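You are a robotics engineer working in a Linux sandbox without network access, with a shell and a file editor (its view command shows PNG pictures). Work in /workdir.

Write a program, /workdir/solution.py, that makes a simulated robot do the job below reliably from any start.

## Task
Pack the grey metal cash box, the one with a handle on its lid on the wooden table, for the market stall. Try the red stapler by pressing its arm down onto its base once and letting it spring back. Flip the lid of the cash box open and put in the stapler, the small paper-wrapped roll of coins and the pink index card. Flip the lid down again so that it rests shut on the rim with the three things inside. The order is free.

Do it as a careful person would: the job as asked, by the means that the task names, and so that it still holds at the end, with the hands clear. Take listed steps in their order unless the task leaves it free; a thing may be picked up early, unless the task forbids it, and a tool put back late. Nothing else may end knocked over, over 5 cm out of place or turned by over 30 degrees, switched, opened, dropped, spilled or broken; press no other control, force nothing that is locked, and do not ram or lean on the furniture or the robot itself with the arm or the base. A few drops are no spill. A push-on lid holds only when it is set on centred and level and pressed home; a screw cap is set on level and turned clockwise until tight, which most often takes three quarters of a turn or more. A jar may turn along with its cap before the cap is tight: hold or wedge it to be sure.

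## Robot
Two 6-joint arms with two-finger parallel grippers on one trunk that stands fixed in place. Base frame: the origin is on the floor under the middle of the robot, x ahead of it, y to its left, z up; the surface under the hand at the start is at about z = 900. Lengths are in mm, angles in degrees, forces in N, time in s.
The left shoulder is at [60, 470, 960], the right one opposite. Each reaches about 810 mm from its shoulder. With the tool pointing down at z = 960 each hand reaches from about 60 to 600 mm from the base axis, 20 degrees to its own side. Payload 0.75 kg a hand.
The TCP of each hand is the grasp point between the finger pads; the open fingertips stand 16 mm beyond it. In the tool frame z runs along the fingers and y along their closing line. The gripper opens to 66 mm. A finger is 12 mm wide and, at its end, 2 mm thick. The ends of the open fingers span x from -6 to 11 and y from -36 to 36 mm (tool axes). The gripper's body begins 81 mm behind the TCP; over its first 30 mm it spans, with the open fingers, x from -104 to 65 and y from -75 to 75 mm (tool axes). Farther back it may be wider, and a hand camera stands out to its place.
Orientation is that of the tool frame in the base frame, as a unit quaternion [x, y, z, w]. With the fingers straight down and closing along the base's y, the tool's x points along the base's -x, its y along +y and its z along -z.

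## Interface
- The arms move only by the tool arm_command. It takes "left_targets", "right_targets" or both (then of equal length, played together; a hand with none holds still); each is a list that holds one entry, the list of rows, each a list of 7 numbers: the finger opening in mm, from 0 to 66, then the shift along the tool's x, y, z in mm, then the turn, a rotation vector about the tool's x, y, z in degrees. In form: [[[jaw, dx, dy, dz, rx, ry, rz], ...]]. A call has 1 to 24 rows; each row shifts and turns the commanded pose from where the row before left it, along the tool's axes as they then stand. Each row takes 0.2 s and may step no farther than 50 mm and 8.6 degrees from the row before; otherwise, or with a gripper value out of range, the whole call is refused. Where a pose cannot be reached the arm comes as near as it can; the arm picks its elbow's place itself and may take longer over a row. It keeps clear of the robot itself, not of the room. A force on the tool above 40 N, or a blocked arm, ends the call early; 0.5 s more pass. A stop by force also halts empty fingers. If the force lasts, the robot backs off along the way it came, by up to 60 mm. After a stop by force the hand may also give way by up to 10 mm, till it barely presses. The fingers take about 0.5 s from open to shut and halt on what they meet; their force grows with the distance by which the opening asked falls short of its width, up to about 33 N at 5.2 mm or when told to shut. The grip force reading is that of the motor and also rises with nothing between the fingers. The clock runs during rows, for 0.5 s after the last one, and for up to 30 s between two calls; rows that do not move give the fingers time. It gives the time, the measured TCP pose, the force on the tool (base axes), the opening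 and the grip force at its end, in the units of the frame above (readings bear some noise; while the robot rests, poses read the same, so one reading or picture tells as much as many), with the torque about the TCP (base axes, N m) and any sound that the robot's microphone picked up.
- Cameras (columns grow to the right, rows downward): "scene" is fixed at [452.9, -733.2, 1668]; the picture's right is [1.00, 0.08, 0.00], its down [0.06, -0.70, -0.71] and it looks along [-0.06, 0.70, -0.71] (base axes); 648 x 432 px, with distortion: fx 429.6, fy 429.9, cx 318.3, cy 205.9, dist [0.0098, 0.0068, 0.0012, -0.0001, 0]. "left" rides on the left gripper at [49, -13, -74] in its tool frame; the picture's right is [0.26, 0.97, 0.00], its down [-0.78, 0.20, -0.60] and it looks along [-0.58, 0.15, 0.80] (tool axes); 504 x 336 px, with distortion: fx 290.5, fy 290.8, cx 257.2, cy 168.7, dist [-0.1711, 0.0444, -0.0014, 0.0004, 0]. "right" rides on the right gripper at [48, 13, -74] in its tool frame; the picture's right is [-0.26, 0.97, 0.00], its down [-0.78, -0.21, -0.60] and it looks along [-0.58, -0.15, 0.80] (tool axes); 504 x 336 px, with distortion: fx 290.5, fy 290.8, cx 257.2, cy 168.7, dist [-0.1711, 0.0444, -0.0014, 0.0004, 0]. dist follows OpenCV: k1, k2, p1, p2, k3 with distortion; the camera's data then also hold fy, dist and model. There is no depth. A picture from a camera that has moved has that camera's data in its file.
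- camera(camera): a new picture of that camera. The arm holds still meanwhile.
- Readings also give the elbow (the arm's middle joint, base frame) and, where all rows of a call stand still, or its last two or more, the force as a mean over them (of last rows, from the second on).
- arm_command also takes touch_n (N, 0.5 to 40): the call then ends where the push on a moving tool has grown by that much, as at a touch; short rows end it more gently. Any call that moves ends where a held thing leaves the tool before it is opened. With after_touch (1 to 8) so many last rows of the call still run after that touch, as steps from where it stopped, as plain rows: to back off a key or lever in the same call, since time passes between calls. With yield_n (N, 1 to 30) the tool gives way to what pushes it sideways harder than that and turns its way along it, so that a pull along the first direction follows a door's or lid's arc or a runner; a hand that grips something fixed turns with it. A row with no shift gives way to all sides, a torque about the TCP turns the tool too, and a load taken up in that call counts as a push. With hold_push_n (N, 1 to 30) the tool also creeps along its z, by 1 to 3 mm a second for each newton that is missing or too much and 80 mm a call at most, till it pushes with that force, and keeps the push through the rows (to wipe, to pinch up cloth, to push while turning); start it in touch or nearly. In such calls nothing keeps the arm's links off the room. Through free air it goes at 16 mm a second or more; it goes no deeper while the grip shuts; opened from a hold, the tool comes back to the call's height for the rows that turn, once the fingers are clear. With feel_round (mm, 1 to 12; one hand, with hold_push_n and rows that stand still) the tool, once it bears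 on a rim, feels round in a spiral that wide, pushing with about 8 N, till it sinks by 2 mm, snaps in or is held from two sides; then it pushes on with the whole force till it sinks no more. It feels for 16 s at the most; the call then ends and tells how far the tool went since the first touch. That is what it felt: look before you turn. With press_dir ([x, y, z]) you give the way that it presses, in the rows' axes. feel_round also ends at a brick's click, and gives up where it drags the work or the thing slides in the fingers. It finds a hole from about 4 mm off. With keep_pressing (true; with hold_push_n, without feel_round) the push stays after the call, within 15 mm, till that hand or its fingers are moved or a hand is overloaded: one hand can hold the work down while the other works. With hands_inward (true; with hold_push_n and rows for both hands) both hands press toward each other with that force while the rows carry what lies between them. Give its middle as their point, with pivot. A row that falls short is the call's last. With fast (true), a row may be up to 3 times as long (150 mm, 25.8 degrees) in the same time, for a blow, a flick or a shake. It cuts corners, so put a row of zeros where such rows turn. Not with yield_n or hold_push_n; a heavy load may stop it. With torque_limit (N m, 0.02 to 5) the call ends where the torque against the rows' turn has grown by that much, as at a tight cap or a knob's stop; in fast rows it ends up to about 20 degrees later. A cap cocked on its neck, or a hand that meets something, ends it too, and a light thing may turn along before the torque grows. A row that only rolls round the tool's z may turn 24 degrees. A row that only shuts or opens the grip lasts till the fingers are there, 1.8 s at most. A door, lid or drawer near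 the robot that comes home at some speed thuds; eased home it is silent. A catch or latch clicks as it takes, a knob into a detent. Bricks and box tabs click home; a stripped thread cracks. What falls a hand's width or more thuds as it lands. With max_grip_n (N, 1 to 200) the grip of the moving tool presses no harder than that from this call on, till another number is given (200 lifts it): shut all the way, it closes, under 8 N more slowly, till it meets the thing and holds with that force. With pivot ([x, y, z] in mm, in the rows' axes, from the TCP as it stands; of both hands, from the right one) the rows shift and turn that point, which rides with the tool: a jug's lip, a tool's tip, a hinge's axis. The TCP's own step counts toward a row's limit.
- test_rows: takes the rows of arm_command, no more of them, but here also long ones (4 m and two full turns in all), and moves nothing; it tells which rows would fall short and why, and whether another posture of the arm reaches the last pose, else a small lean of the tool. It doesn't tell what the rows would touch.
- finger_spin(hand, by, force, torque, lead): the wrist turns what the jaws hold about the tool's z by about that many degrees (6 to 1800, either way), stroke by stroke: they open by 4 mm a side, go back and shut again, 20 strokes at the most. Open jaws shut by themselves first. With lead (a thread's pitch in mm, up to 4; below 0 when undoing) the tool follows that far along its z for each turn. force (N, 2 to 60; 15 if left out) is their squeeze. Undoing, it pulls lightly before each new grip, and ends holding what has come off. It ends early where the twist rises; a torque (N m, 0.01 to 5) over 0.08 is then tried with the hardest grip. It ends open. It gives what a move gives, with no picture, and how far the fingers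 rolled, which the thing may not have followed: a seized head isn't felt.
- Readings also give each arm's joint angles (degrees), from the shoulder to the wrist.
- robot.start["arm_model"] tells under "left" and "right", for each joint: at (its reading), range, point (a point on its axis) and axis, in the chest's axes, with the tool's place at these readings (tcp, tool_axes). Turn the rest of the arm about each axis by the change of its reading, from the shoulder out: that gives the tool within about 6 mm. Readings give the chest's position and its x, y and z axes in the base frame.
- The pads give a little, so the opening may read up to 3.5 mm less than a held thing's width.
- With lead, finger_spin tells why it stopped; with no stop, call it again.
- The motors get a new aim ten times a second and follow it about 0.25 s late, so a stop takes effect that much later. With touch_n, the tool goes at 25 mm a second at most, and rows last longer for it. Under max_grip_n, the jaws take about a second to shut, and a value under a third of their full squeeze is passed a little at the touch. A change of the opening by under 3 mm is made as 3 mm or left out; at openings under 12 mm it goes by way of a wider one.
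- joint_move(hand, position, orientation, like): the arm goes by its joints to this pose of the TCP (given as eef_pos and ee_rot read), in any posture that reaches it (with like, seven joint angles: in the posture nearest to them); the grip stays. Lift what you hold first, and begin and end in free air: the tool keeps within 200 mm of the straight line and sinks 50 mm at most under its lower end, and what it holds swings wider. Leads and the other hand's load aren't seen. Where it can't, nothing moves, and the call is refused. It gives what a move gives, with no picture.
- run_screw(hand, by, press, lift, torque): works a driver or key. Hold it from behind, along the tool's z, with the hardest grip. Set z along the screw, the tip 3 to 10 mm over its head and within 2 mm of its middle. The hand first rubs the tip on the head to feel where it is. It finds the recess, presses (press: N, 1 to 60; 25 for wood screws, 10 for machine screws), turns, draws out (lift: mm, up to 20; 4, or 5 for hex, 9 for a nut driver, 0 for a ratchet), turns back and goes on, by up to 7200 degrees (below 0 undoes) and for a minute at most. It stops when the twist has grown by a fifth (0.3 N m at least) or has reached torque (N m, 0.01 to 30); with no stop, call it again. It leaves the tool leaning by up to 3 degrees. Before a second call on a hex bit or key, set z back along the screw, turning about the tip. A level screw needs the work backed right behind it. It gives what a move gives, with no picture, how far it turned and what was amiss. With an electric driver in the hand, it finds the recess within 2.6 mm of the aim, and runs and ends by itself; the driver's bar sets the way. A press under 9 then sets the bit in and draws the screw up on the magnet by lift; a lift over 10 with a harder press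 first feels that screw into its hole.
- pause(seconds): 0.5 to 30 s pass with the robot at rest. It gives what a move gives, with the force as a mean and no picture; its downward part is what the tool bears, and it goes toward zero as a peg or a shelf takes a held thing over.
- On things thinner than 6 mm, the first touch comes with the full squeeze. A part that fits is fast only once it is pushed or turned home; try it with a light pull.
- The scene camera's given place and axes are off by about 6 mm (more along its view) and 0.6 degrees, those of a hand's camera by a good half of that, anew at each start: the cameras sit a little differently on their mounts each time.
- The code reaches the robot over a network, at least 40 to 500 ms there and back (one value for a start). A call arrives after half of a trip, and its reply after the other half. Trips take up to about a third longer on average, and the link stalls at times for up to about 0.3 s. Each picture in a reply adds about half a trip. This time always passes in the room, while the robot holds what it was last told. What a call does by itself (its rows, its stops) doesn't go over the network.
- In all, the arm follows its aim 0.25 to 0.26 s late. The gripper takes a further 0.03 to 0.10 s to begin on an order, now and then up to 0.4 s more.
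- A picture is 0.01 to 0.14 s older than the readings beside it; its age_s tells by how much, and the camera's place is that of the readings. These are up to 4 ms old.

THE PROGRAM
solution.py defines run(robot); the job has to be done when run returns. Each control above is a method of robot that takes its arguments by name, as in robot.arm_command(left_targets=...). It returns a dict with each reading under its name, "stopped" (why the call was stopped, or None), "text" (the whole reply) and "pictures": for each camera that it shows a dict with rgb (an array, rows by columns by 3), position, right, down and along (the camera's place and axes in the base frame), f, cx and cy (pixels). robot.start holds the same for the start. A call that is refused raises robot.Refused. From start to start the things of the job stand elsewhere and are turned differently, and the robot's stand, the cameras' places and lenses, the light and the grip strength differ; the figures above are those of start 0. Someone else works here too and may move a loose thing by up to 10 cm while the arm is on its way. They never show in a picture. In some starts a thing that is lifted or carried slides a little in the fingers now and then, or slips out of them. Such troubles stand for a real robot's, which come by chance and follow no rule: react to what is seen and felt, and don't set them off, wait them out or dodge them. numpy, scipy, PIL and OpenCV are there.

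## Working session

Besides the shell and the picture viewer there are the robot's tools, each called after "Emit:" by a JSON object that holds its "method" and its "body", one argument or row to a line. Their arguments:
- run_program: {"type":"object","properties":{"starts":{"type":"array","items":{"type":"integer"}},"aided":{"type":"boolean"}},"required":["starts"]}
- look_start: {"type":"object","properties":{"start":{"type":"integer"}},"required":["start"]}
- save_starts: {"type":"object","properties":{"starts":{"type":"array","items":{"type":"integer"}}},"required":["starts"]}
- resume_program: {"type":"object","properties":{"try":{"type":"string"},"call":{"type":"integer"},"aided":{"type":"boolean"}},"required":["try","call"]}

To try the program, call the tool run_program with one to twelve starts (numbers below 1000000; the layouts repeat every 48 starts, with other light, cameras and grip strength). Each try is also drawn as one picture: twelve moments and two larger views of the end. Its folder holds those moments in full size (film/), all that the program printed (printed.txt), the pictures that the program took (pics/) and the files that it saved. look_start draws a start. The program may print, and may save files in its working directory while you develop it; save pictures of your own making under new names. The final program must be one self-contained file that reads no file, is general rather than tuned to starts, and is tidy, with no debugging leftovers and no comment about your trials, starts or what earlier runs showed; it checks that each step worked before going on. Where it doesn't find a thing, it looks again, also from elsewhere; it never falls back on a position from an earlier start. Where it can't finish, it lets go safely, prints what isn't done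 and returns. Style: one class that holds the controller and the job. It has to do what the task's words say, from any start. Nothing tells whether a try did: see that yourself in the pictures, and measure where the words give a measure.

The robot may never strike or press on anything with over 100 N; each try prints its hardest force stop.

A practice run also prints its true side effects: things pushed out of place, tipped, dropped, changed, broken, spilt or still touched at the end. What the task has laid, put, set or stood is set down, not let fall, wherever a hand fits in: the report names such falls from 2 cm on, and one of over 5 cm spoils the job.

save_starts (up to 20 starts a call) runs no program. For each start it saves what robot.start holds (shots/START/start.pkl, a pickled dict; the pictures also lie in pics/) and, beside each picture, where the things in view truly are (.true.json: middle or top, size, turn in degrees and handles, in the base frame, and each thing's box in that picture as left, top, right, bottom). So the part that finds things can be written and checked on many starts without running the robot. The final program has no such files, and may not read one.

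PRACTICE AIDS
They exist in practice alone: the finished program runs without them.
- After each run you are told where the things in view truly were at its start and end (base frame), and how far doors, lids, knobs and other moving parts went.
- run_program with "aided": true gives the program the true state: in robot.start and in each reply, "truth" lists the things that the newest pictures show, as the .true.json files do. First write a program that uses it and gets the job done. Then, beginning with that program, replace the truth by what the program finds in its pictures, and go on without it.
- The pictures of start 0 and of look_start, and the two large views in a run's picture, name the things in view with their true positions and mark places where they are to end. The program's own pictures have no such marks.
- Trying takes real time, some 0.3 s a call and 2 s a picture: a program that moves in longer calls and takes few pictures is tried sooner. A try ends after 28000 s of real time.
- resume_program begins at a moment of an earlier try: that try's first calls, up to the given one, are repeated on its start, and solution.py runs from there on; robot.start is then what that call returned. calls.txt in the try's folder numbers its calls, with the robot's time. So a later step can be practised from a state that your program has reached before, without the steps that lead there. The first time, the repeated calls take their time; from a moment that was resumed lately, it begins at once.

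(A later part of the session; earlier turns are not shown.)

```bash
cd /workdir; cat parts/d_kin.py parts/f_motion.py parts/g_room.py
```

```text
    # ------------------------------------------------------------ kinematics

    @staticmethod
    def links(arm, joints):
        """Frames at the shoulder, the elbow, the wrist (before and after its pitch) and the TCP."""
        waist, shoulder, elbow, roll, pitch, spin = np.moveaxis(joints, -1, 0)
        upper = shift(*arm.shoulder) @ turn(Z, waist) @ turn(Y, shoulder + CRANK)
        fore = upper @ shift(z=UPPER_ARM) @ turn(Y, elbow - CRANK)
        wrist = fore @ shift(z=FOREARM) @ turn(Z, roll)
        hand = wrist @ turn(Y, pitch)
        return upper, fore, wrist, hand, hand @ shift(z=HAND) @ turn(Z, spin)

    def tool_at(self, arm, joints):
        return self.links(arm, joints)[-1]

    @staticmethod
    def joints_for(arm, pose):
        """Joint angles for a tool pose. Out of reach, the elbow's angle sinks below its range."""
        wrist = pose[..., :3, 3] - HAND * pose[..., :3, Z] - arm.shoulder
        waist = bearing(wrist[..., Y], wrist[..., X])
        distance = np.linalg.norm(wrist, axis=-1)
        cosine = (distance ** 2 - UPPER_ARM ** 2 - FOREARM ** 2) / (2 * UPPER_ARM * FOREARM)
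        bend = np.arccos(np.clip(cosine, -1, 1))
        rise = (bearing(np.hypot(wrist[..., X], wrist[..., Y]), wrist[..., Z])
                - bearing(FOREARM * np.sin(bend), UPPER_ARM + FOREARM * np.cos(bend)))
        bend = np.degrees(bend)
        rest = turn(Y, -rise - bend) @ turn(Z, -waist) @ pose
        beyond = np.maximum(distance - UPPER_ARM - FOREARM, 0)
        return np.stack([waist, rise - CRANK, bend + CRANK - beyond / 2, bearing(rest[..., Y, Z], rest[..., X, Z]),
                         np.degrees(np.arccos(np.clip(rest[..., Z, Z], -1, 1))),
                         bearing(rest[..., Z, Y], -rest[..., Z, X])], -1)

    def weight_torques(self, arm, joints):
        """Rough torque (N m) of the arm's own weight about each joint."""
        upper, fore, wrist, hand, _ = self.links(arm, joints)
        masses = np.array([0.8, 0.8, 0.25, 0.8])
        centres = np.array([(frame @ shift(z=z))[:3, 3]
                            for frame, z in ((upper, UPPER_ARM / 2), (fore, FOREARM / 2), (wrist, 0), (hand, 85))])
        torques = np.zeros(6)
        for joint, (frame, axis) in enumerate(((upper, Y), (fore, Y), (wrist, Z), (wrist, Y))):
            moment = masses[joint:] @ np.cross(centres[joint:] - frame[:3, 3], [0, 0, -9.81e-3])
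            torques[joint + 1] = moment @ frame[:3, axis]
        return torques

    def joint_errors(self, arm, torques, state):
        """How far the joints truly stand from their readings: an offset and a sag under weight."""
        return state[..., self.slots[arm.name, "offset"]] + state[..., self.slots[arm.name, "sag"]] * torques

    def arm_balls(self, arm, joints, balls):
        """Centres and radii of the hand's balls and of some along the forearm."""
        _, fore, _, _, tool = self.links(arm, joints)
        along = np.array([(0, 0, z) for z in np.linspace(0, FOREARM, 7)[:-1]])
        centres = np.concatenate([apply(tool, balls[:, :3]), apply(fore, along)], -2)
        return centres, np.r_[balls[:, 3], np.full(len(along), 48.0)]

    # ---------------------------------------------------------------- moving
    # Goals are true joint angles. The commands add the joints' estimated errors, their
    # friction and sag, and a bias that is learned from where the arm comes to rest.

    def note(self, reply):
        self.heard += str(reply.get("heard", ""))
        for arm in self.arms.values():
            arm.measured = shift(*reply[arm.name + "_eef_pos"])
            arm.measured[:3, :3] = Rotation.from_quat(reply[arm.name + "_ee_rot"]).as_matrix()
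            arm.read = self.joints_for(arm, arm.measured)
            arm.width = reply[arm.name + "_grip_width"]

    def true_joints(self, arm):
        return arm.read + self.joint_errors(arm, self.weight_torques(arm, arm.read), self.state)

    def tool(self, arm):
        return self.tool_at(arm, self.true_joints(arm))

    def anchor(self, arm):
        """Make the commanded pose, which all rows start from, a known one."""
        arm.command = arm.measured
        self.note(self.robot.joint_move(hand=arm.name, position=arm.command[:3, 3].tolist(),
                                        orientation=Rotation.from_matrix(arm.command[:3, :3]).as_quat().tolist()))
        arm.goal = self.true_joints(arm)

    def send(self, arm, poses, fast=False):
        """Command tool poses, in rows of an allowed length."""
        rows = []
        for pose in poses:
            step = step_between(arm.command, pose)
            length = max(np.linalg.norm(step[:3]) / 49.9, np.linalg.norm(step[3:]) / 8.3) / (3 if fast else 1)
            for left in range(int(length) + 1, 0, -1):
                step = step_between(arm.command, pose) / left
                rows.append([float(arm.jaw)] + step.tolist())
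                arm.command = arm.command @ motion(step)
        for first in range(0, len(rows), 24):
            reply = self.robot.arm_command(**{arm.name + "_targets": [rows[first:first + 24]]}, fast=fast)
            self.note(reply)
            if reply["stopped"]:
                arm.command, arm.goal = arm.measured, self.true_joints(arm)
                if "measured" not in reply["stopped"]:
                    self.anchor(arm)
                raise Setback(reply["stopped"])

    def drive(self, arm, path, free=True):
        """Go through joint positions. In touch with something (not free), the misses teach nothing."""
        reference = self.true_joints(arm) if free else arm.goal
        commands = []
        for joints in path:
            moving = abs(joints - reference) > DEAD_BAND
            arm.heading = np.where(moving, np.sign(joints - reference), arm.heading)
            reference = np.where(moving | ((joints - reference) * arm.heading > 0), joints, reference)
            torques = self.weight_torques(arm, joints)
            lag = (SAG * torques - (FRICTION + LOAD_FRICTION * abs(torques)) * arm.heading
                   + np.where(arm.heading > 0, *arm.bias))
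            commands.append(self.tool_at(arm, joints - self.joint_errors(arm, torques, self.state) - lag))
        self.send(arm, commands)
        arm.goal = path[-1]
        if free:
            miss = np.clip(self.true_joints(arm) - arm.goal, -0.9, 0.9)
            arm.bias += np.where(miss * arm.heading < 0, 0.8, 0.4) * miss * [arm.heading > 0, arm.heading < 0]

    @staticmethod
    def eased(count):
        """Shares of a move's way, with short last steps."""
        return np.r_[np.arange(1, count), count - 0.5, count - 0.2, count] / count

    def glide(self, arm, poses, pace=20.0, free=True):
        """Go through one or more tool poses on straight lines, by about pace mm a row."""
        poses, last, way = np.reshape(poses, (-1, 4, 4)), self.tool_at(arm, arm.goal), []
        for number, pose in enumerate(poses, 1):
            step = step_between(last, pose)
            count = int(max(np.linalg.norm(step[:3]) / pace, np.linalg.norm(step[3:]) / 5)) + 1
            shares = self.eased(count) if number == len(poses) else np.arange(1, count + 1) / count
            way.extend(last @ motion(shares[:, None] * step))
            last = pose
        path = self.joints_for(arm, np.array(way))
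        if ((path < JOINT_LOW - JOINT_RESERVE) | (path > JOINT_HIGH + JOINT_RESERVE)).any():
            raise Setback("the way is out of reach")
        self.drive(arm, path, free)

    def settle(self, arm, tolerance=1.5):
        """Correct what is left between the goal and where the tool rests."""
        for _ in range(3):
            if np.linalg.norm((self.tool(arm) - self.tool_at(arm, arm.goal))[:3, 3]) < tolerance:
                return
            self.drive(arm, [arm.goal] * 2)

    def sink(self, arm, most, lag=5.0):
        """Lower the tool in short steps until something holds it up by a lag. Tells whether something does."""
        for _ in range(int(most / 3)):
            before = self.tool(arm)[Z, 3]
            goal = shift(z=-3) @ self.tool_at(arm, arm.goal)
            self.glide(arm, goal, free=False)
            height = self.tool(arm)[Z, 3]
            if height - goal[Z, 3] > lag and before - height < 1.5:
                return True
        return False

    def set_jaw(self, arm, opening):
        if opening != arm.jaw:
            arm.jaw = opening
            self.send(arm, [arm.command] * 2)

    def grip(self, arm, name, widths):
        self.set_jaw(arm, 0)
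        if not widths[0] <= arm.width <= widths[1]:
            raise Setback(f"the fingers missed the {name}")

    def back_off(self, arm):
        """Draw the tool back along its fingers, or straight up where the arm cannot do that."""
        tool = self.tool(arm)
        if self.attempt(partial(self.glide, arm, tool @ shift(z=-40), free=False)):
            self.glide(arm, shift(z=40) @ tool, free=False)

    def travel(self, arm, target):
        """Go to joint angles through free air, by a detour where the straight way is not clear."""
        start = self.true_joints(arm)
        jaw = max(arm.jaw, arm.width)
        shares = np.linspace(0, 1, 13)[:, None]

        def gaps(paths):
            return self.gaps(arm, paths, jaw, self.blocks(self.lid), load=self.load_balls(arm))

        ends = gaps(np.array([start, target]))
        wanted = np.minimum(ends[0] + 120 * shares[:, 0], ends[1] + 120 * (1 - shares[:, 0])).clip(None, 15) - 3

        def bent(shares, *bulge):
            bulge = np.stack(bulge, -1)[..., None, :]
            return (start + shares * (target - start) + bulge[..., :6] * np.sin(np.pi * shares)
                    + bulge[..., 6:] * np.sin(2 * np.pi * shares))

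        def recipe(*bulge):
            paths = bent(shares, *bulge)
            inside = np.minimum(paths - JOINT_LOW, JOINT_HIGH - paths) + JOINT_RESERVE
            return [inside / 2, (gaps(paths) - wanted) / 3], np.square(bulge).sum(0) / 1000

        bulge = np.zeros(12)
        if (gaps(bent(shares, *bulge)) < wanted).any():
            bulge = self.best([self.optimise(recipe, [(-45, 45)] * 6 + [(-20, 20)] * 6, 300)], "no clear way").values
        tools = self.tool_at(arm, bent(shares, *bulge))
        steps = np.array([step_between(*pair) for pair in zip(tools, tools[1:])])
        rows = np.maximum(np.linalg.norm(steps[:, :3], axis=1) / 36, np.linalg.norm(steps[:, 3:], axis=1) / 7)
        rows = np.r_[0, np.cumsum(rows + 1e-6)]
        marks = np.interp(self.eased(int(rows[-1]) + 1) * rows[-1], rows, shares[:, 0])
        self.drive(arm, bent(marks[:, None], *bulge))

    def take_turn(self, arm):
        """Park the other arm, so that this one has the table to itself."""
        for other in self.arms.values():
            if other is not arm and abs(other.read - other.home).max() > 8:
                self.travel(other, other.home)

    # -------------------------------------------------------------- planning
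    # A recipe turns a batch of trial values into slacks and a dislike. A slack under 0
    # rules a trial out; from 1 on it is comfortable.

    def blocks(self, lid, without=()):
        """Boxes that the arms keep clear of: name, pose and half sizes."""
        near, far = (self.edge, self.edge) if self.edge else (280, 400)
        fixed = [("table", (near, 1400), (-1200, 1200), (400, TABLE)),
                 ("stand", (-500, 195), (-700, 700), (400, 835)),
                 ("tray", (near + 190, 1400), (self.tray_side, 1200), (400, TABLE + 28)),
                 ("scales", (near + 20, 1400), (-1200, self.right_end), (400, TABLE + 22)),
                 ("binder", (near + 385, 1400), (self.tray_side, 1200), (400, 1800)),
                 ("wall", (near + (500 if self.things[PRESS].found else 385), 1400), (-1200, 1200), (400, 1800)),
                 ("shelves", (near + 150, 1400), (self.left_end, 1200), (400, 2000))]
        fixed += [("arm base", (0, 120), (y - 60, y + 60), (400, 1010)) for y in (470, -470)]
        if not self.edge:
            fixed.append(("unseen", (near, 1400), (-1200, 1200), (400, TABLE + 150)))
        blocks = [(name, shift(*np.mean(spans, 1)), np.ptp(spans, axis=1) / 2) for name, *spans in fixed]
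        for name, thing in self.things.items():
            if thing.found and name not in without:
                pose = self.pose_of(name)
                blocks += [(name, pose @ shift(*middle), half) for middle, half in thing.blocks]
                if name == BOX:
                    blocks.append(("floor", pose, (119, 78, BOX_FLOOR)))
                    blocks += [(other, pose @ inside @ shift(*middle), half)
                               for other, inside in self.packed.items() for middle, half in self.things[other].blocks]
                    pose = pose @ hinged(lid)
                    blocks += [("lid", pose @ shift(*middle), half) for middle, half in LID_BLOCKS]
        return [block for block in blocks if block[0] not in without]

    @contextmanager
    def supposing(self, place):
        """Plan as if the box stood at another place."""
        true_place, self.state[self.slots[BOX]] = self.place_of(BOX), place
        try:
            yield
        finally:
            self.state[self.slots[BOX]] = true_place

    def load_balls(self, arm):
        """The balls of what the arm carries, in the tool's frame."""
        if arm.load is None:
            return np.zeros((0, 4))
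        balls = self.things[arm.load].balls
        return np.c_[apply(arm.grip, balls[:, :3]), balls[:, 3]]

    @staticmethod
    def distances(points, pose, half):
        """How far points lie outside a box (below 0: inside)."""
        to_box = inverse(pose).astype(np.float32)
        local = to_box[:3, :3] @ points.reshape(-1, 3).T
        local += to_box[:3, 3:]
        np.abs(local, out=local)
        local -= np.float32(half)[:, None]
        inside = np.minimum(local.max(0), 0)
        np.maximum(local, 0, out=local)
        return (inside + np.sqrt(np.einsum("ij,ij->j", local, local))).reshape(points.shape[:-1])

    def gaps(self, arm, joints, jaw, blocks, touch=None, load=np.zeros((0, 4))):
        """The least room around the arm, beyond a margin that grows away from the fingertips.

        touch tells, by a block's name, up to how many mm from their tips the fingers may touch it.
        """
        balls = self.hand_balls(jaw)
        centres, radii = self.arm_balls(arm, joints, np.vstack([balls, load]))
        depths = np.r_[TIP - balls[:, Z], np.full(len(radii) - len(balls), 300)]
        depths[len(balls):len(balls) + len(load)] = 45
        radii = radii + np.interp(depths, [0, 110, 300], [1, 5, 12])
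        self.swept.append((centres, radii))
        trials = np.moveaxis(centres.astype(np.float32), (-2, -3), (0, 1)).reshape(len(radii), joints.shape[-2], -1, 3)
        trials, radii = np.ascontiguousarray(trials), np.float32(radii)[:, None]
        middles = trials.mean(2)
        reaches = np.sqrt(np.square(trials - middles[:, :, None]).sum(-1).max(2)) + radii
        rooms = np.full(trials.shape[:-1], AMPLE, np.float32)
        for name, pose, half in blocks:
            near = self.distances(middles, pose, half) < reaches + AMPLE
            near &= depths[:, None] >= (touch or {}).get(name, 0)
            rooms[near] = np.minimum(rooms[near], self.distances(trials[near], pose, half) - (radii * near)[near, None])
        return rooms.min(0).T.reshape(joints.shape[:-1])

    def slacks(self, arm, poses, jaw, blocks, touch=None):
        """Slacks of a run of tool poses: joint ranges, joint jumps and room."""
        joints = self.joints_for(arm, poses)
        inside = np.minimum(joints - JOINT_LOW, JOINT_HIGH - joints) / JOINT_EASE
        jumps = (70 - abs(np.diff(joints, axis=-2))) / 25
        near = inside.min((-2, -1)) > -1
        room = np.full(len(joints), -2.0)
        if near.any():
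            room[near] = self.gaps(arm, joints[near], jaw, blocks, touch).min(-1) / 10
        return [inside.min(-2), jumps.min((-2, -1), initial=1), room]

    def thing_slack(self, name, poses, blocks, margin=0.0):
        """Slack of the room around a thing that is moved through poses, apart from what it lies on."""
        balls = self.things[name].balls
        centres = apply(poses, balls[:, :3]).astype(np.float32)
        self.swept.append((centres, balls[:, 3] + margin))
        rooms = [(self.distances(centres, pose, half) - balls[:, 3] - margin).min((-2, -1))
                 for block, pose, half in blocks if block not in ("table", "floor", "stand", CARD)]
        return np.min(rooms, 0, initial=12) / 12

    def optimise(self, recipe, bounds, count=500):
        """Breed the best values within bounds. The plan also holds the balls that its motions sweep."""
        low, high = np.array(bounds, float).T
        values = self.random.uniform(low, high, (3 * count, len(low)))
        for spread in np.geomspace(0.3, 0.012, 7 + len(low)):
            self.swept = []
            slacks, dislike = recipe(*values.T)
            slacks = np.hstack([np.reshape(slack, (len(values), -1)) for slack in slacks])
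            costs = (np.clip(1 - slacks, 0, 1) ** 2 + 8 * np.maximum(0.25 - slacks, 0) + 3 * (slacks < 0)).sum(1) + dislike
            order = np.argsort(costs)[:count // 20]
            plan = SimpleNamespace(values=values[order[0]], cost=costs[order[0]], slack=slacks[order[0]].min())
            values = np.repeat(values[order], 20, axis=0)
            changed, crossed = self.random.random((2, *values.shape)) < [[[min(3 / len(low), 0.5)]], [[0.15]]]
            changed[::20] = crossed[::20] = False
            values = np.where(crossed, self.random.permutation(values), values)
            values = np.clip(values + changed * self.random.normal(size=values.shape) * spread * (high - low), low, high)
        self.swept = []
        recipe(*plan.values[:, None])
        plan.swept = [np.c_[centres.reshape(-1, 3), np.resize(radii, centres.size // 3)] for centres, radii in self.swept]
        return plan

    def plans(self, recipe, bounds):
        """The best plan of each arm that has one, for a recipe that takes the arm first."""
        plans = []
        for arm in self.arms.values():
            plans.append(self.optimise(partial(recipe, arm), bounds))
            plans[-1].arm = arm
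        return [plan for plan in plans if plan.slack >= 0]

    @staticmethod
    def best(plans, complaint="there is no way"):
        plans = [plan for plan in plans if plan.slack >= 0]
        if not plans:
            raise Setback(complaint)
        return min(plans, key=lambda plan: plan.cost)

    @staticmethod
    def least_cost(plans):
        return min((plan.cost for plan in plans), default=np.inf)
```

```bash
cd /workdir; cat parts/h_look.py parts/l_job.py
```

```text
    # --------------------------------------------------------------- looking

    def picture(self, name):
        return self.make_view(name, self.robot.camera(camera=name)["pictures"][name])

    def in_sight(self, view, cameras, points):
        """Which points a camera would show, neither behind an arm nor behind the things."""
        seen = apply(inverse(cameras), points)
        pixels = self.pixels(view, seen).reshape(-1, len(points), 2)
        shown = (self.sample(view.hidden, pixels, 1) < 0.1).reshape(seen.shape[:-1])
        for name, pose, half in self.blocks(self.lid):
            outside = self.distances(points, pose, half) > 10
            if name == BOX or name == "lid" or name in self.things and outside.all():
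                eyes = apply(inverse(pose), cameras[..., None, :3, 3])
                rays = apply(inverse(pose), points) - eyes + 1e-6
                hits = np.stack([(-np.array(half) - eyes) / rays, (half - eyes) / rays])
                enter, leave = hits.min(0).max(-1), hits.max(0).min(-1)
                shown &= (enter > leave) | (enter > 0.97) | (leave < 0)
        return shown

    def plan_look(self, arm, points, distance, near=None, azimuths=(-180, 180), tilts=(0, 45)):
        """Joints for a picture of points, from about a distance and if possible close to given joints."""
        near = self.true_joints(arm) if near is None else near
        middle, blocks = points.mean(0), self.blocks(self.lid)
        mount = arm.sight.mount @ motion(self.state[self.slots[arm.name, "mount"]])

        def cameras(azimuth, tilt, roll, away, nod):
            return shift(*middle) @ aimed(azimuth, tilt, roll) @ shift(z=-away) @ turn(X, nod)

        def recipe(*values):
            tools = cameras(*values) @ inverse(mount)
            missed = 1 - self.in_sight(arm.sight, cameras(*values), points).mean(-1)
            detour = np.square((self.joints_for(arm, tools) - near) / [40, 40, 40, 70, 70, 120]).sum(-1)
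            return (self.slacks(arm, tools[:, None], OPEN, blocks),
                    8 * missed + 0.3 * detour + 3 * np.log(values[3] / distance) ** 2)

        bounds = [azimuths, tilts, (-270, 270), (0.7 * distance, 2.2 * distance), (-22, 8)]
        plan = self.optimise(recipe, bounds, 300)
        plan.arm, plan.joints = arm, self.joints_for(arm, cameras(*plan.values) @ inverse(mount))
        return plan

    def look(self, *plans):
        """Carry out the best of some planned looks."""
        plan = self.best(plans, "there is no place to look from")
        self.take_turn(plan.arm)
        self.set_jaw(plan.arm, OPEN)
        self.travel(plan.arm, plan.joints)
        return self.picture(plan.arm.name)

    def observe(self, view, wanted=None):
        """Bring the estimate up to date with a picture. Tells whether the wanted thing shows in it."""
        for key, slots in self.slots.items():
            drift = 1.0 if key in self.things else 0.04 if key[1] == "offset" else 0
            self.covariance[slots, slots] += (3 * drift if key == wanted else drift) ** 2
        names = [name for name, thing in self.things.items() if thing.found and name != wanted]
        box = self.place_of(BOX)
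        shown = wanted is not None and self.track(wanted, view, True)
        for name in names:
            if name in (BOX, *PACKED) and self.in_sight(view, self.camera_pose(view), self.spots(name)).mean() > 0.3:
                self.track(name, view)
        self.refine([view], self.thing_samples)
        self.follow_box(box)
        return shown

    def follow_box(self, expected):
        """Where someone else has moved the box, that is its place from then on."""
        jump = self.place_of(BOX) - expected
        if np.hypot(*jump[:2]) > 28:
            self.box_home = self.box_home + jump

    def inspect(self, arm=None):
        """Look at the box from above: whether its lid is open, and which things lie in it."""
        floor = np.array([(x, y, 30) for x in np.linspace(-100, 100, 9) for y in np.linspace(-55, 55, 5)])
        points = np.vstack([apply(self.pose_of(BOX), floor), self.spots(BOX)])
        lid, self.lid = self.lid, LID_OPEN
        try:
            view = self.look(*(self.plan_look(each, points, 340, tilts=(0, 30))
                               for each in ([arm] if arm else self.arms.values())))
            shown = self.in_sight(view, self.camera_pose(view), points[:len(floor)])
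        finally:
            self.lid = lid
        pixels = self.pixels(view, apply(inverse(self.camera_pose(view)), points[:len(floor)]))
        self.lid = LID_OPEN * (self.sample(view.maps["dark"], pixels[None])[0][shown].mean() > 0.25)
        if not self.observe(view, BOX):
            self.find(self.arms[view.name], BOX)
        return view

    def find(self, arm, name, near=None):
        """Have a close look at a thing, and search for it if it is gone. Gives the picture."""
        if self.things[name].found:
            for distance in (340, 420) if name == BOX else (190, 330):
                view = self.look(self.plan_look(arm, self.spots(name), distance, near))
                if self.observe(view, name):
                    return view
        self.rediscover(name)
        raise Setback(f"the {name} was not where it had been")

    def check_unmoved(self, name, planned):
        if abs(self.place_of(name) - planned).max() > 15:
            raise Setback(f"the {name} has been moved")

    def approach(self, arm, name, poses):
        """Go to the first of the poses that a function gives, and see from there that the thing is still in place."""
        planned = self.place_of(name)
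        self.take_turn(arm)
        self.travel(arm, self.joints_for(arm, poses()[0]))
        self.settle(arm)
        view = self.picture(arm.name)
        shown = self.observe(view, None if name == BOX else name)
        self.check_unmoved(name, planned)
        if not shown and name != BOX:
            raise Setback(f"the {name} does not show where it was")
        return poses()

    def prepare(self, arm, name, poses):
        """Look at a thing and approach it. Gives the poses for where it is seen to be."""
        planned = self.place_of(name)
        self.find(arm, name, self.joints_for(arm, poses()[0]))
        self.check_unmoved(name, planned)
        return self.approach(arm, name, poses)

    def scan(self):
        """Pictures of the whole front of the table, from somewhat different places each time."""
        for hand, middles in (("left", (310, 90)), ("right", (-420, -230, -40))):
            for middle in middles:
                points = np.array([(x, middle + y, TABLE + 20) for x in np.linspace(290, 690 - abs(middle) / 3, 6)
                                   for y in np.linspace(-170, 170, 6)])
                yield self.look(self.plan_look(self.arms[hand], points + self.random.normal(0, 10, 3), 380, tilts=(0, 35)))

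    def locate(self, name, views):
        self.discover(name, views)
        for view in views if self.things[name].found else []:
            self.track(name, view)

    def rediscover(self, name):
        self.things[name].found = False
        views, expected = [], self.place_of(name)
        for view in self.scan():
            self.observe(view)
            views.append(view)
        self.locate(name, views + [self.picture("scene")])
        if not self.things[name].found:
            raise Setback(f"the {name} is nowhere to be seen")
        if name == BOX:
            self.find_front(views)
            self.follow_box(expected)

    def edge_rises(self, view, xs, ys):
        """How plainly the table's wood begins at each x. From in front, the board's lower edge is what shows."""
        eye = self.camera_pose(view)[:3, 3]
        xs = np.arange(xs[0] - 3, xs[-1] + 20.5)
        pixels = self.level_pixels(view, xs - BOARD * np.maximum(xs - eye[X], 0) / (eye[Z] - TABLE + BOARD), ys, TABLE)
        light, clear = self.sample(view.maps["light"], pixels), self.sample(view.hidden, pixels, 1) < 0.1
        colour = np.max([self.sample(view.maps[name], pixels) for name in ("pink", "red", "orange", "grey")], 0)
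        wood = clear & (abs(light) < 0.3) & (colour < 0.4)
        usable = [clear[i] & wood[i + 6:i + 24].all(0) for i in range(len(xs) - 23)]
        return np.array([max(np.percentile((light[i + 6] - light[i])[columns], 40), 0) if columns.sum() > 12 else 0
                         for i, columns in enumerate(usable)])

    def measure_edge(self, views, xs, ys):
        """Find the table's front edge within a range, where the pictures agree on it."""
        rises = sum(np.tanh(self.edge_rises(view, xs, ys)) for view in views)
        peak = np.convolve(rises, np.ones(7), "same").argmax()
        if rises[peak] < 0.1:
            raise Setback("the table's edge does not show")
        self.edge = np.average(xs, weights=rises ** 2 * (abs(xs - xs[peak]) < 7))

    def measure_tray(self, views):
        """Find how far to the left of the box the bare table goes, up to the next machine's tray."""
        nearest = apply(self.pose_of(BOX), self.things[BOX].parts[0])[:, Y].max() + 25
        xs, ys = self.edge + np.arange(215.0, 330, 5), nearest + np.arange(0.0, 120, 2)
        bare = np.zeros(len(ys), bool)
        for view in views:
            pixels = self.level_pixels(view, xs, ys, TABLE)
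            bare |= (self.sample(np.maximum(view.maps["cool"], view.hidden), pixels, 1) < 0.3).mean(0) > 0.7
        self.tray_side = ys[bare].max(initial=nearest)

    def lock_contrast(self, view):
        """The long side of the box that faces a camera (+1 or -1), and how its middle stands out, if it shows."""
        box, camera = self.pose_of(BOX), self.camera_pose(view)
        eye = (inverse(box) @ camera)[:3, 3]
        side = np.sign(eye[Y])
        points = apply(box, np.array([(middle + x, side * 84, 28 + z) for middle in (-26, 0, 26)
                                      for x in (-6, -3, 3, 6) for z in (-4, 0, 4)]))
        sharpness = view.focal[0] * (abs(eye[Y]) - 84) / np.square(eye - [0, side * 84, 28]).sum()
        if sharpness < 0.25 or not self.in_sight(view, camera, points).all():
            return side, None
        colours = np.log(self.sample(view.rgb, self.pixels(view, apply(inverse(camera), points))[None])[0] + 6)
        left, middle, right = np.median(colours.reshape(3, -1, 3), axis=1)
        return side, min(np.linalg.norm(middle - left), np.linalg.norm(middle - right))

    def find_front(self, views):
        """Turn the box's frame so that its y points to the side with the lock."""
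        for _ in range(4):
            votes = [side * np.clip(contrast / 0.14 - 1, -1, 1)
                     for side, contrast in map(self.lock_contrast, views) if contrast is not None]
            if abs(sum(votes)) > 0.55:
                self.state[self.slots[BOX][2]] += 180 * (sum(votes) < 0)
                return
            yaw = self.place_of(BOX)[2]
            wall = np.array([(x, 86, z) for x in (-60, -30, 0, 30, 60) for z in (20, 50)])
            views = views + [self.look(*(
                self.plan_look(arm, apply(self.pose_of(BOX), wall * [1, side, 1]), 280, None,
                               (yaw - 90 * side - 35, yaw - 90 * side + 35), (35, 65))
                for arm in self.arms.values() for side in (1, -1)))]
            self.observe(views[-1], BOX)
        raise Setback("the front of the cash box cannot be told from its back")

    def survey(self):
        """Find the things and the table's edge, and the errors of the arms and cameras along with them."""
        views = [self.picture("scene"), *self.scan()]
        for arm in self.arms.values():
            self.fit_fingers(arm, views)
        for name in (CARD, STAPLER, COINS, BOX):
            self.locate(name, views)
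        self.refine(views, self.thing_samples)
        if self.things[CARD].found:
            self.left_end = self.place_of(CARD)[Y] + 70
        self.measure_edge(views, np.arange(230.0, 450), np.arange(-450, self.left_end - 20, 4.0))
        self.locate(STAMP, views)
        self.locate(PRESS, views)
        if self.things[STAMP].found:
            self.right_end = min(self.place_of(STAMP)[Y] - 105, -440)
        if not self.things[BOX].found:
            raise Setback("the cash box is nowhere to be seen")
        self.measure_tray(views)
        self.find_front(views)
        self.box_home = self.place_of(BOX)

    # -------------------------------------------------------------------- job

    def steps_left(self):
        """What is still to do, in order: a description and the method that does it."""
        steps = [] if self.pressed else [("try the stapler", self.try_stapler)]
        steps += [(f"put the {name} in", partial(self.pack, name)) for name in PACKED if name not in self.packed]
        if self.lid:
            steps.append(("shut the lid", self.shut_lid))
        elif not self.latched:
            steps.append(("press the lid home", self.press_home))
        if not self.box_is_home():
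            steps.append(("put the cash box back in its place", partial(self.slide_box, self.box_home)))
        return steps

    def pack(self, name):
        if not self.lid:
            self.open_lid()
        if not self.things[name].found:
            self.rediscover(name)
        if not self.lies_in_box(name):
            self.pack_card() if name == CARD else self.pack_thing(name)
        if not self.observe(self.inspect(), name):
            self.rediscover(name)
        if not self.lies_in_box(name):
            raise Setback(f"the {name} does not lie in the box")
        self.packed[name] = shift(z=BOX_FLOOR) @ inverse(self.pose_of(BOX)) @ self.pose_of(name)
        self.things[name].found = False

    def lies_in_box(self, name):
        middle = (inverse(self.pose_of(BOX)) @ self.pose_of(name))[:2, 3]
        return (abs(middle) < [112, 71]).all()

    def recover(self):
        """Get the hands empty and clear after a setback, and see how the box stands."""
        for arm in self.arms.values():
            if arm.load and self.holds(arm):
                self.attempt(partial(self.put, arm, arm.taken))
            if arm.load:
                self.let_go(arm)
            if abs(arm.read - arm.home).max() > 8:
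                self.set_jaw(arm, max(arm.jaw, min(arm.width + 16, OPEN)))
                self.back_off(arm)
        if self.things[BOX].found and self.edge:
            self.inspect()

    def attempt(self, action):
        """Tells what went wrong with an action, if anything."""
        try:
            action()
        except (Setback, self.robot.Refused) as setback:
            return str(setback)
        return None

    def park(self):
        for arm in self.arms.values():
            self.travel(arm, arm.home)

    def work(self):
        for arm in self.arms.values():
            self.anchor(arm)
        if all(self.attempt(self.survey) for _ in range(3)):
            self.attempt(self.park)
            print("Nothing is done: the cash box or the table's edge was not found.")
            return
        tries = Counter()
        while steps := [step for step in self.steps_left() if tries[step[0]] < MOST_TRIES]:
            description, action = steps[0]
            tries[description] += 1
            if reason := self.attempt(action):
                print(f"Could not yet {description}: {reason}.")
                self.attempt(self.recover)
        if self.attempt(self.park):
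            self.attempt(self.recover)
        for description, _ in self.steps_left():
            print(f"Not done: {description}.")


def run(robot):
    CashBoxPacker(robot).work()
```

```bash
cd /workdir; cat parts/k_lid.py
```

```text
    # ------------------------------------------------------------ box and lid
    # The lid's catch may hold more than the box weighs, so the lid is flicked up by its lip,
    # against the box's inertia. A box whose lip is out of reach is turned for the time being.

    def clear_of_tray(self, x, y, yaw):
        """The pose of the box at a place, moved aside as far as turning it there takes."""
        extent = 125 * abs(np.sin(np.radians(yaw))) + 84 * abs(np.cos(np.radians(yaw)))
        return lying(x, np.minimum(y, self.tray_side - extent - CIRCLE - 3), yaw)

    def turning_poses(self, goal, shares):
        """Poses of the box as it turns toward a place. It does so at the end of its way that is nearer."""
        start = self.place_of(BOX)
        x, y, _ = start if start[X] < goal[X] else goal
        spin = wrapped(goal[2] - start[2])
        return self.clear_of_tray(x, y, start[2] + shares * spin) if abs(spin) > 4 else lying(x, y, start[2] + 0 * shares)

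    @staticmethod
    def handle_poses(boxes, backs, along, pitch, roll, flip):
        """Tool poses at the handle, for poses of the box and distances of the fingertips from the lid."""
        along, pitch, roll, flip = columns(along, pitch, roll, flip)
        height = LID_TOP + 5 * abs(np.sin(np.radians(pitch)))
        return boxes @ shift(along, 0, height) @ downward(pitch, roll, flip) @ tips(np.array(backs))

    def plan_slide(self, goal, without):
        turning = self.turning_poses(goal, np.linspace(0, 1, 5))
        boxes = np.array([self.pose_of(BOX)] * 2 + list(turning) + [lying(*goal)] * 2)
        blocks = self.blocks(0, [BOX, *without])
        things = [block for block in blocks if block[0] in (STAPLER, COINS, STAMP)]

        def recipe(arm, along, pitch, roll, flip):
            poses = self.handle_poses(boxes, [30] + [0] * 7 + [30], along, pitch, roll, flip)
            room = self.thing_slack(BOX, turning, things, CIRCLE - 4)
            slacks = self.slacks(arm, poses, 26, blocks) + [np.full(len(along), room)]
            return slacks, (along / 30) ** 2 + (pitch / 80) ** 2 + (roll / 14) ** 2

        return self.plans(recipe, [(-18, 18), (-62, 62), (-20, 20), (0, 1)])

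    def slide_box(self, goal):
        """Bring the shut box to a place by its handle. The pinch can turn it only while it slides, so it circles."""
        plan = self.clear_way(partial(self.plan_slide, goal), "the cash box cannot be turned")
        arm = plan.arm
        poses = self.prepare(arm, BOX, lambda: self.handle_poses(self.pose_of(BOX), [28, 0], *plan.values))
        self.set_jaw(arm, 26)
        self.glide(arm, shift(z=12) @ poses[1])
        self.settle(arm, 1.0)
        self.sink(arm, 21, 3)
        self.grip(arm, "handle", (5, 12))
        grasp = inverse(self.pose_of(BOX)) @ self.tool(arm)
        spin = wrapped(goal[2] - self.place_of(BOX)[2])
        count = int(abs(spin) / 1.4) + 1
        rows = np.arange(count + 9)
        radius = CIRCLE * np.clip(np.minimum(rows, rows[-1] - rows) / 3, 0, 1)
        angle = np.radians(60 * rows) * np.sign(spin)
        circles = shift(radius * np.cos(angle), radius * np.sin(angle), 3)
        way = circles @ self.turning_poses(goal, np.minimum(rows / count, 1)) @ grasp
        end = shift(z=3) @ lying(goal[X], goal[Y], goal[2] if abs(spin) > 4 else goal[2] - spin) @ grasp
        try:
            if abs(spin) > 4:
                self.glide(arm, way[0], 10, False)
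                self.drive(arm, self.joints_for(arm, way), False)
            self.glide(arm, end, 10, False)
            self.glide(arm, shift(*(end - self.tool(arm))[:2, 3]) @ end, free=False)
        finally:
            self.believe(BOX, place_in(self.tool(arm) @ inverse(grasp)), 12)
        self.set_jaw(arm, 26)
        self.back_off(arm)
        self.find(arm, BOX)

    @staticmethod
    def rim_poses(box, marks, along, azimuth, dip, high_azimuth, high_dip, flip):
        """Tool poses with the lower fingertip at marks: a lid angle, a radius and a height over the lid's rim."""
        along, azimuth, dip, high_azimuth, high_dip, flip = columns(along, azimuth, dip, high_azimuth, high_dip, flip)
        angle, radius, height = np.transpose(marks)
        share = np.clip((angle - 10) / 60, 0, 1)
        point = hinged(angle) @ shift(along, HINGE_Y + radius, HINGE_Z + height) @ turn(X, -angle)
        leaning = sidelong(azimuth + share * (high_azimuth - azimuth) - 90, dip + share * (high_dip - dip), flip)
        return box @ point @ leaning @ tips(0, (2 * np.round(flip) - 1) * OPEN / 2)

    def lid_slacks(self, arm, box, poses, angles, without):
        """Slacks of tool poses at the box, with its lid at as many angles. The fingers may touch both."""
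        slacks = self.slacks(arm, poses, OPEN, self.blocks(0, [BOX, *without]), touch={"table": 40, "tray": 12})
        balls = self.hand_balls(OPEN)
        balls = balls[TIP - balls[:, Z] > 60]
        for part, middle, half in ((box, 27, (125, 84, 27)), (box @ hinged(angles), 67, (125, 87, 15))):
            room = self.distances(apply(inverse(part) @ poses, balls[:, :3]), shift(z=middle), half) - balls[:, 3]
            slacks.append((room.min((-2, -1)) - 3) / 10)
        return slacks

    def flick_poses(self, box, azimuth, *values):
        poses = self.rim_poses(box, FLICK_MARKS, np.where(azimuth < 0, 21, -21), azimuth, *values)
        return np.concatenate([poses, poses[..., -1:, :, :] @ shift(z=-BACK_OFF)], -3)

    def flick_recipe(self, box, without, arm, azimuth, dip, high_azimuth, *values):
        angles = np.r_[np.array(FLICK_MARKS)[:, 0].clip(0, 90), LID_OPEN]
        poses = self.flick_poses(box, azimuth, dip, high_azimuth, *values)
        dislike = (azimuth / 35) ** 2 + ((dip - 15) / 20) ** 2 + (high_azimuth / 90) ** 2
        return self.lid_slacks(arm, box, poses, angles, without), dislike

    def plan_flick(self, without):
        return self.plans(partial(self.flick_recipe, self.pose_of(BOX), without), FLICK)

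    def plan_stand(self, leeway):
        """Plans for a place of the box, within some leeway, where an arm can both open and shut it."""
        place, loose = self.place_of(BOX), self.loose()
        blocks = [block for block in self.blocks(0) if block[0] in (STAMP, PRESS)]

        def recipe(arm, x, y, yaw, *values):
            box = (self.clear_of_tray if leeway else lying)(x, y, yaw)[:, None]
            opening, dislike = self.flick_recipe(box, loose, arm, *values[:5])
            shutting, more = self.pull_recipe(box, loose, arm, *values[5:])
            inside = apply(box[:, 0], self.things[BOX].parts[0])[..., X].min(-1) - self.edge
            turning = self.clear_of_tray(x[:, None], y[:, None], np.linspace(place[2], yaw, 4).T)
            room = [self.thing_slack(BOX, turning, blocks, CIRCLE), inside / AMPLE] if leeway else []
            change = np.square((np.c_[x, y, yaw] - place) / [110, 90, 70]).sum(1)
            return opening + shutting + room, dislike + more + change

        bounds = place[:, None] + leeway * np.array([(-150, 30), (-80, 60), (-85, 85)])
        return self.plans(recipe, bounds.tolist() + FLICK + PULL)

    def make_room(self):
        """Move what would be in the way or out of reach later, and the box if its lid cannot well be worked."""
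        stand, swept, cost = self.place_of(BOX), [], self.least_cost(self.plan_stand(0))
        plans = self.plan_stand(1) if cost > 2.8 else []
        if moving := self.least_cost(plans) < cost - 2:
            stand = place_in(self.clear_of_tray(*self.best(plans).values[:3]))
            swept += self.easiest(partial(self.plan_slide, stand), "the cash box cannot be turned").swept
        with self.supposing(stand):
            swept += self.easiest(self.plan_flick, "the lid is out of reach").swept
            unfit = [name for name in self.loose() if name in self.in_the_way(swept) or not self.plan_packing(name)]
        for name in unfit:
            self.set_aside(name, swept, stand)
        if moving:
            self.slide_box(stand)

    def gap_shows(self, view):
        """Whether the dark inside shows over the front wall, as it does under a raised lid."""
        lights = []
        for heights in ((62, 68, 74), (34, 40, 46)):
            points = np.array([(x, 82, z) for x in np.arange(-100, 101, 8) for z in heights if abs(x) > 18])
            pixels = self.pixels(view, apply(inverse(self.camera_pose(view)) @ self.pose_of(BOX), points))[None]
            clear = self.sample(view.hidden, pixels, 1) < 0.1
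            lights.append(np.median(self.sample(view.maps["light"], pixels)[clear]) if clear.sum() > 5 else np.nan)
        return lights[0] < lights[1] - 0.3

    def flick(self, arm, rest, strength):
        """One quick stroke up and back to a resting pose. Its first row takes up the shoulder's friction."""
        axes = self.pose_of(BOX)[:3, :3]
        offset = axes.T @ (rest - self.tool_at(arm, arm.goal))[:3, 3]
        marks = [(0, 0, 15), (0, -4, 15 + strength), offset, offset]
        self.send(arm, [shift(*axes @ mark) @ arm.command for mark in marks], fast=True)
        arm.goal = self.true_joints(arm)
        if np.linalg.norm((arm.command - arm.measured)[:3, 3]) > 45:
            self.anchor(arm)
        self.believe(BOX, place_in(self.pose_of(BOX) @ shift(y=-6)), 4)

    def open_lid(self):
        self.make_room()
        plan = self.clear_way(self.plan_flick, "the lid is out of reach")
        arm = plan.arm

        def poses():
            return self.flick_poses(self.pose_of(BOX), *plan.values)

        self.prepare(arm, BOX, poses)
        self.glide(arm, poses()[1])
        self.settle(arm)
        self.glide(arm, poses()[2], 4, False)
        self.heard = ""
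        self.flick(arm, poses()[4], self.flick_strength)
        if not self.gap_shows(self.picture(arm.name)):
            self.flick_strength = 120 if "click" in self.heard else 149
            self.glide(arm, self.rim_poses(self.pose_of(BOX), [(0, 166, 2)], 21, *plan.values), 8, False)
            raise Setback("the lid did not come up")
        self.lid = LID_OPEN
        self.glide(arm, poses()[5:-1], 14, False)
        self.glide(arm, poses()[-1], free=False)
        self.inspect(arm)
        if not self.lid:
            raise Setback("the lid did not stay open")

    def pull_poses(self, box, along, azimuth, dip, top_azimuth, top_dip, flip):
        """Tool poses that pinch the open lid's front wall, pull it over and lower it on the lower finger."""
        angles = PULL_ANGLES
        wide, azimuths, dips, flips = columns(along, top_azimuth, top_dip, flip)
        point = hinged(angles) @ shift(wide, HINGE_Y + 168, HINGE_Z + 13) @ turn(X, 0.65 * (angles - LID_OPEN) - angles)
        pulls = box @ point @ sidelong(azimuths - 90, dips, flips) @ tips(np.array([BACK_OFF, 0, 0, 0]))
        lowering = self.rim_poses(box, LOWERING_MARKS, along, azimuth, dip, top_azimuth, 12, flip)
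        return np.concatenate([pulls, lowering], -3)

    def pull_recipe(self, box, without, arm, along, azimuth, dip, top_azimuth, top_dip, flip):
        angles = np.r_[PULL_ANGLES, np.array(LOWERING_MARKS)[:, 0]]
        poses = self.pull_poses(box, along, azimuth, dip, top_azimuth, top_dip, flip)
        dislike = np.square([azimuth / 70, top_azimuth / 60, (top_dip - 15) / 40, (abs(along) - 70) / 30]).sum(0)
        return self.lid_slacks(arm, box, poses, angles, without), dislike

    def shut_lid(self):
        plans = self.plans(partial(self.pull_recipe, self.pose_of(BOX), ()), PULL)
        plan = self.best(plans, "the open lid is out of reach")
        arm = plan.arm
        poses = self.prepare(arm, BOX, lambda: self.pull_poses(self.pose_of(BOX), *plan.values))
        self.set_jaw(arm, 44)
        self.glide(arm, poses[1] @ shift(z=-25))
        self.settle(arm)
        self.glide(arm, poses[1], 8)
        self.grip(arm, "lid", (2, 10))
        self.lid, self.heard = 0.0, ""
        self.glide(arm, poses[2:4], 12, False)
        arm.jaw = OPEN
        self.glide(arm, poses[4], 5, False)
        self.glide(arm, poses[5:-3], 14)
        self.glide(arm, poses[-3], 6)
        self.glide(arm, poses[-2], 4, False)
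        self.glide(arm, poses[-1], free=False)
        self.latched = "click" in self.heard
        self.inspect(arm)
        if self.lid:
            raise Setback("the lid is still open")

    def press_home(self):
        """Press the lid down where its catch was not heard to take."""
        def poses(x, *leaning):
            return self.pose_of(BOX) @ shift(*columns(x), 50, [LID_TOP + 30, LID_TOP]) @ aimed(*columns(*leaning)) @ tips()

        def recipe(arm, x, azimuth, tilt, roll):
            return self.slacks(arm, poses(x, azimuth, tilt, roll), 0, self.blocks(0), touch={"lid": 30}), (tilt / 45) ** 2

        plan = self.best(self.plans(recipe, [(-90, 90), (-180, 180), (0, 55), (-200, 200)]), "the lid is out of reach")
        over, on = self.prepare(plan.arm, BOX, partial(poses, *plan.values))
        self.set_jaw(plan.arm, 0)
        self.glide(plan.arm, shift(z=10) @ on)
        self.sink(plan.arm, 36, 14)
        self.latched = (self.tool(plan.arm) - on)[Z, 3] < 6
        self.glide(plan.arm, over, free=False)
        if not self.latched:
            raise Setback("the lid does not rest on the rim")

    def box_is_home(self):
        x, y, yaw = self.place_of(BOX) - self.box_home
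        return np.hypot(x, y) < 18 and abs(wrapped(yaw)) < 10
```

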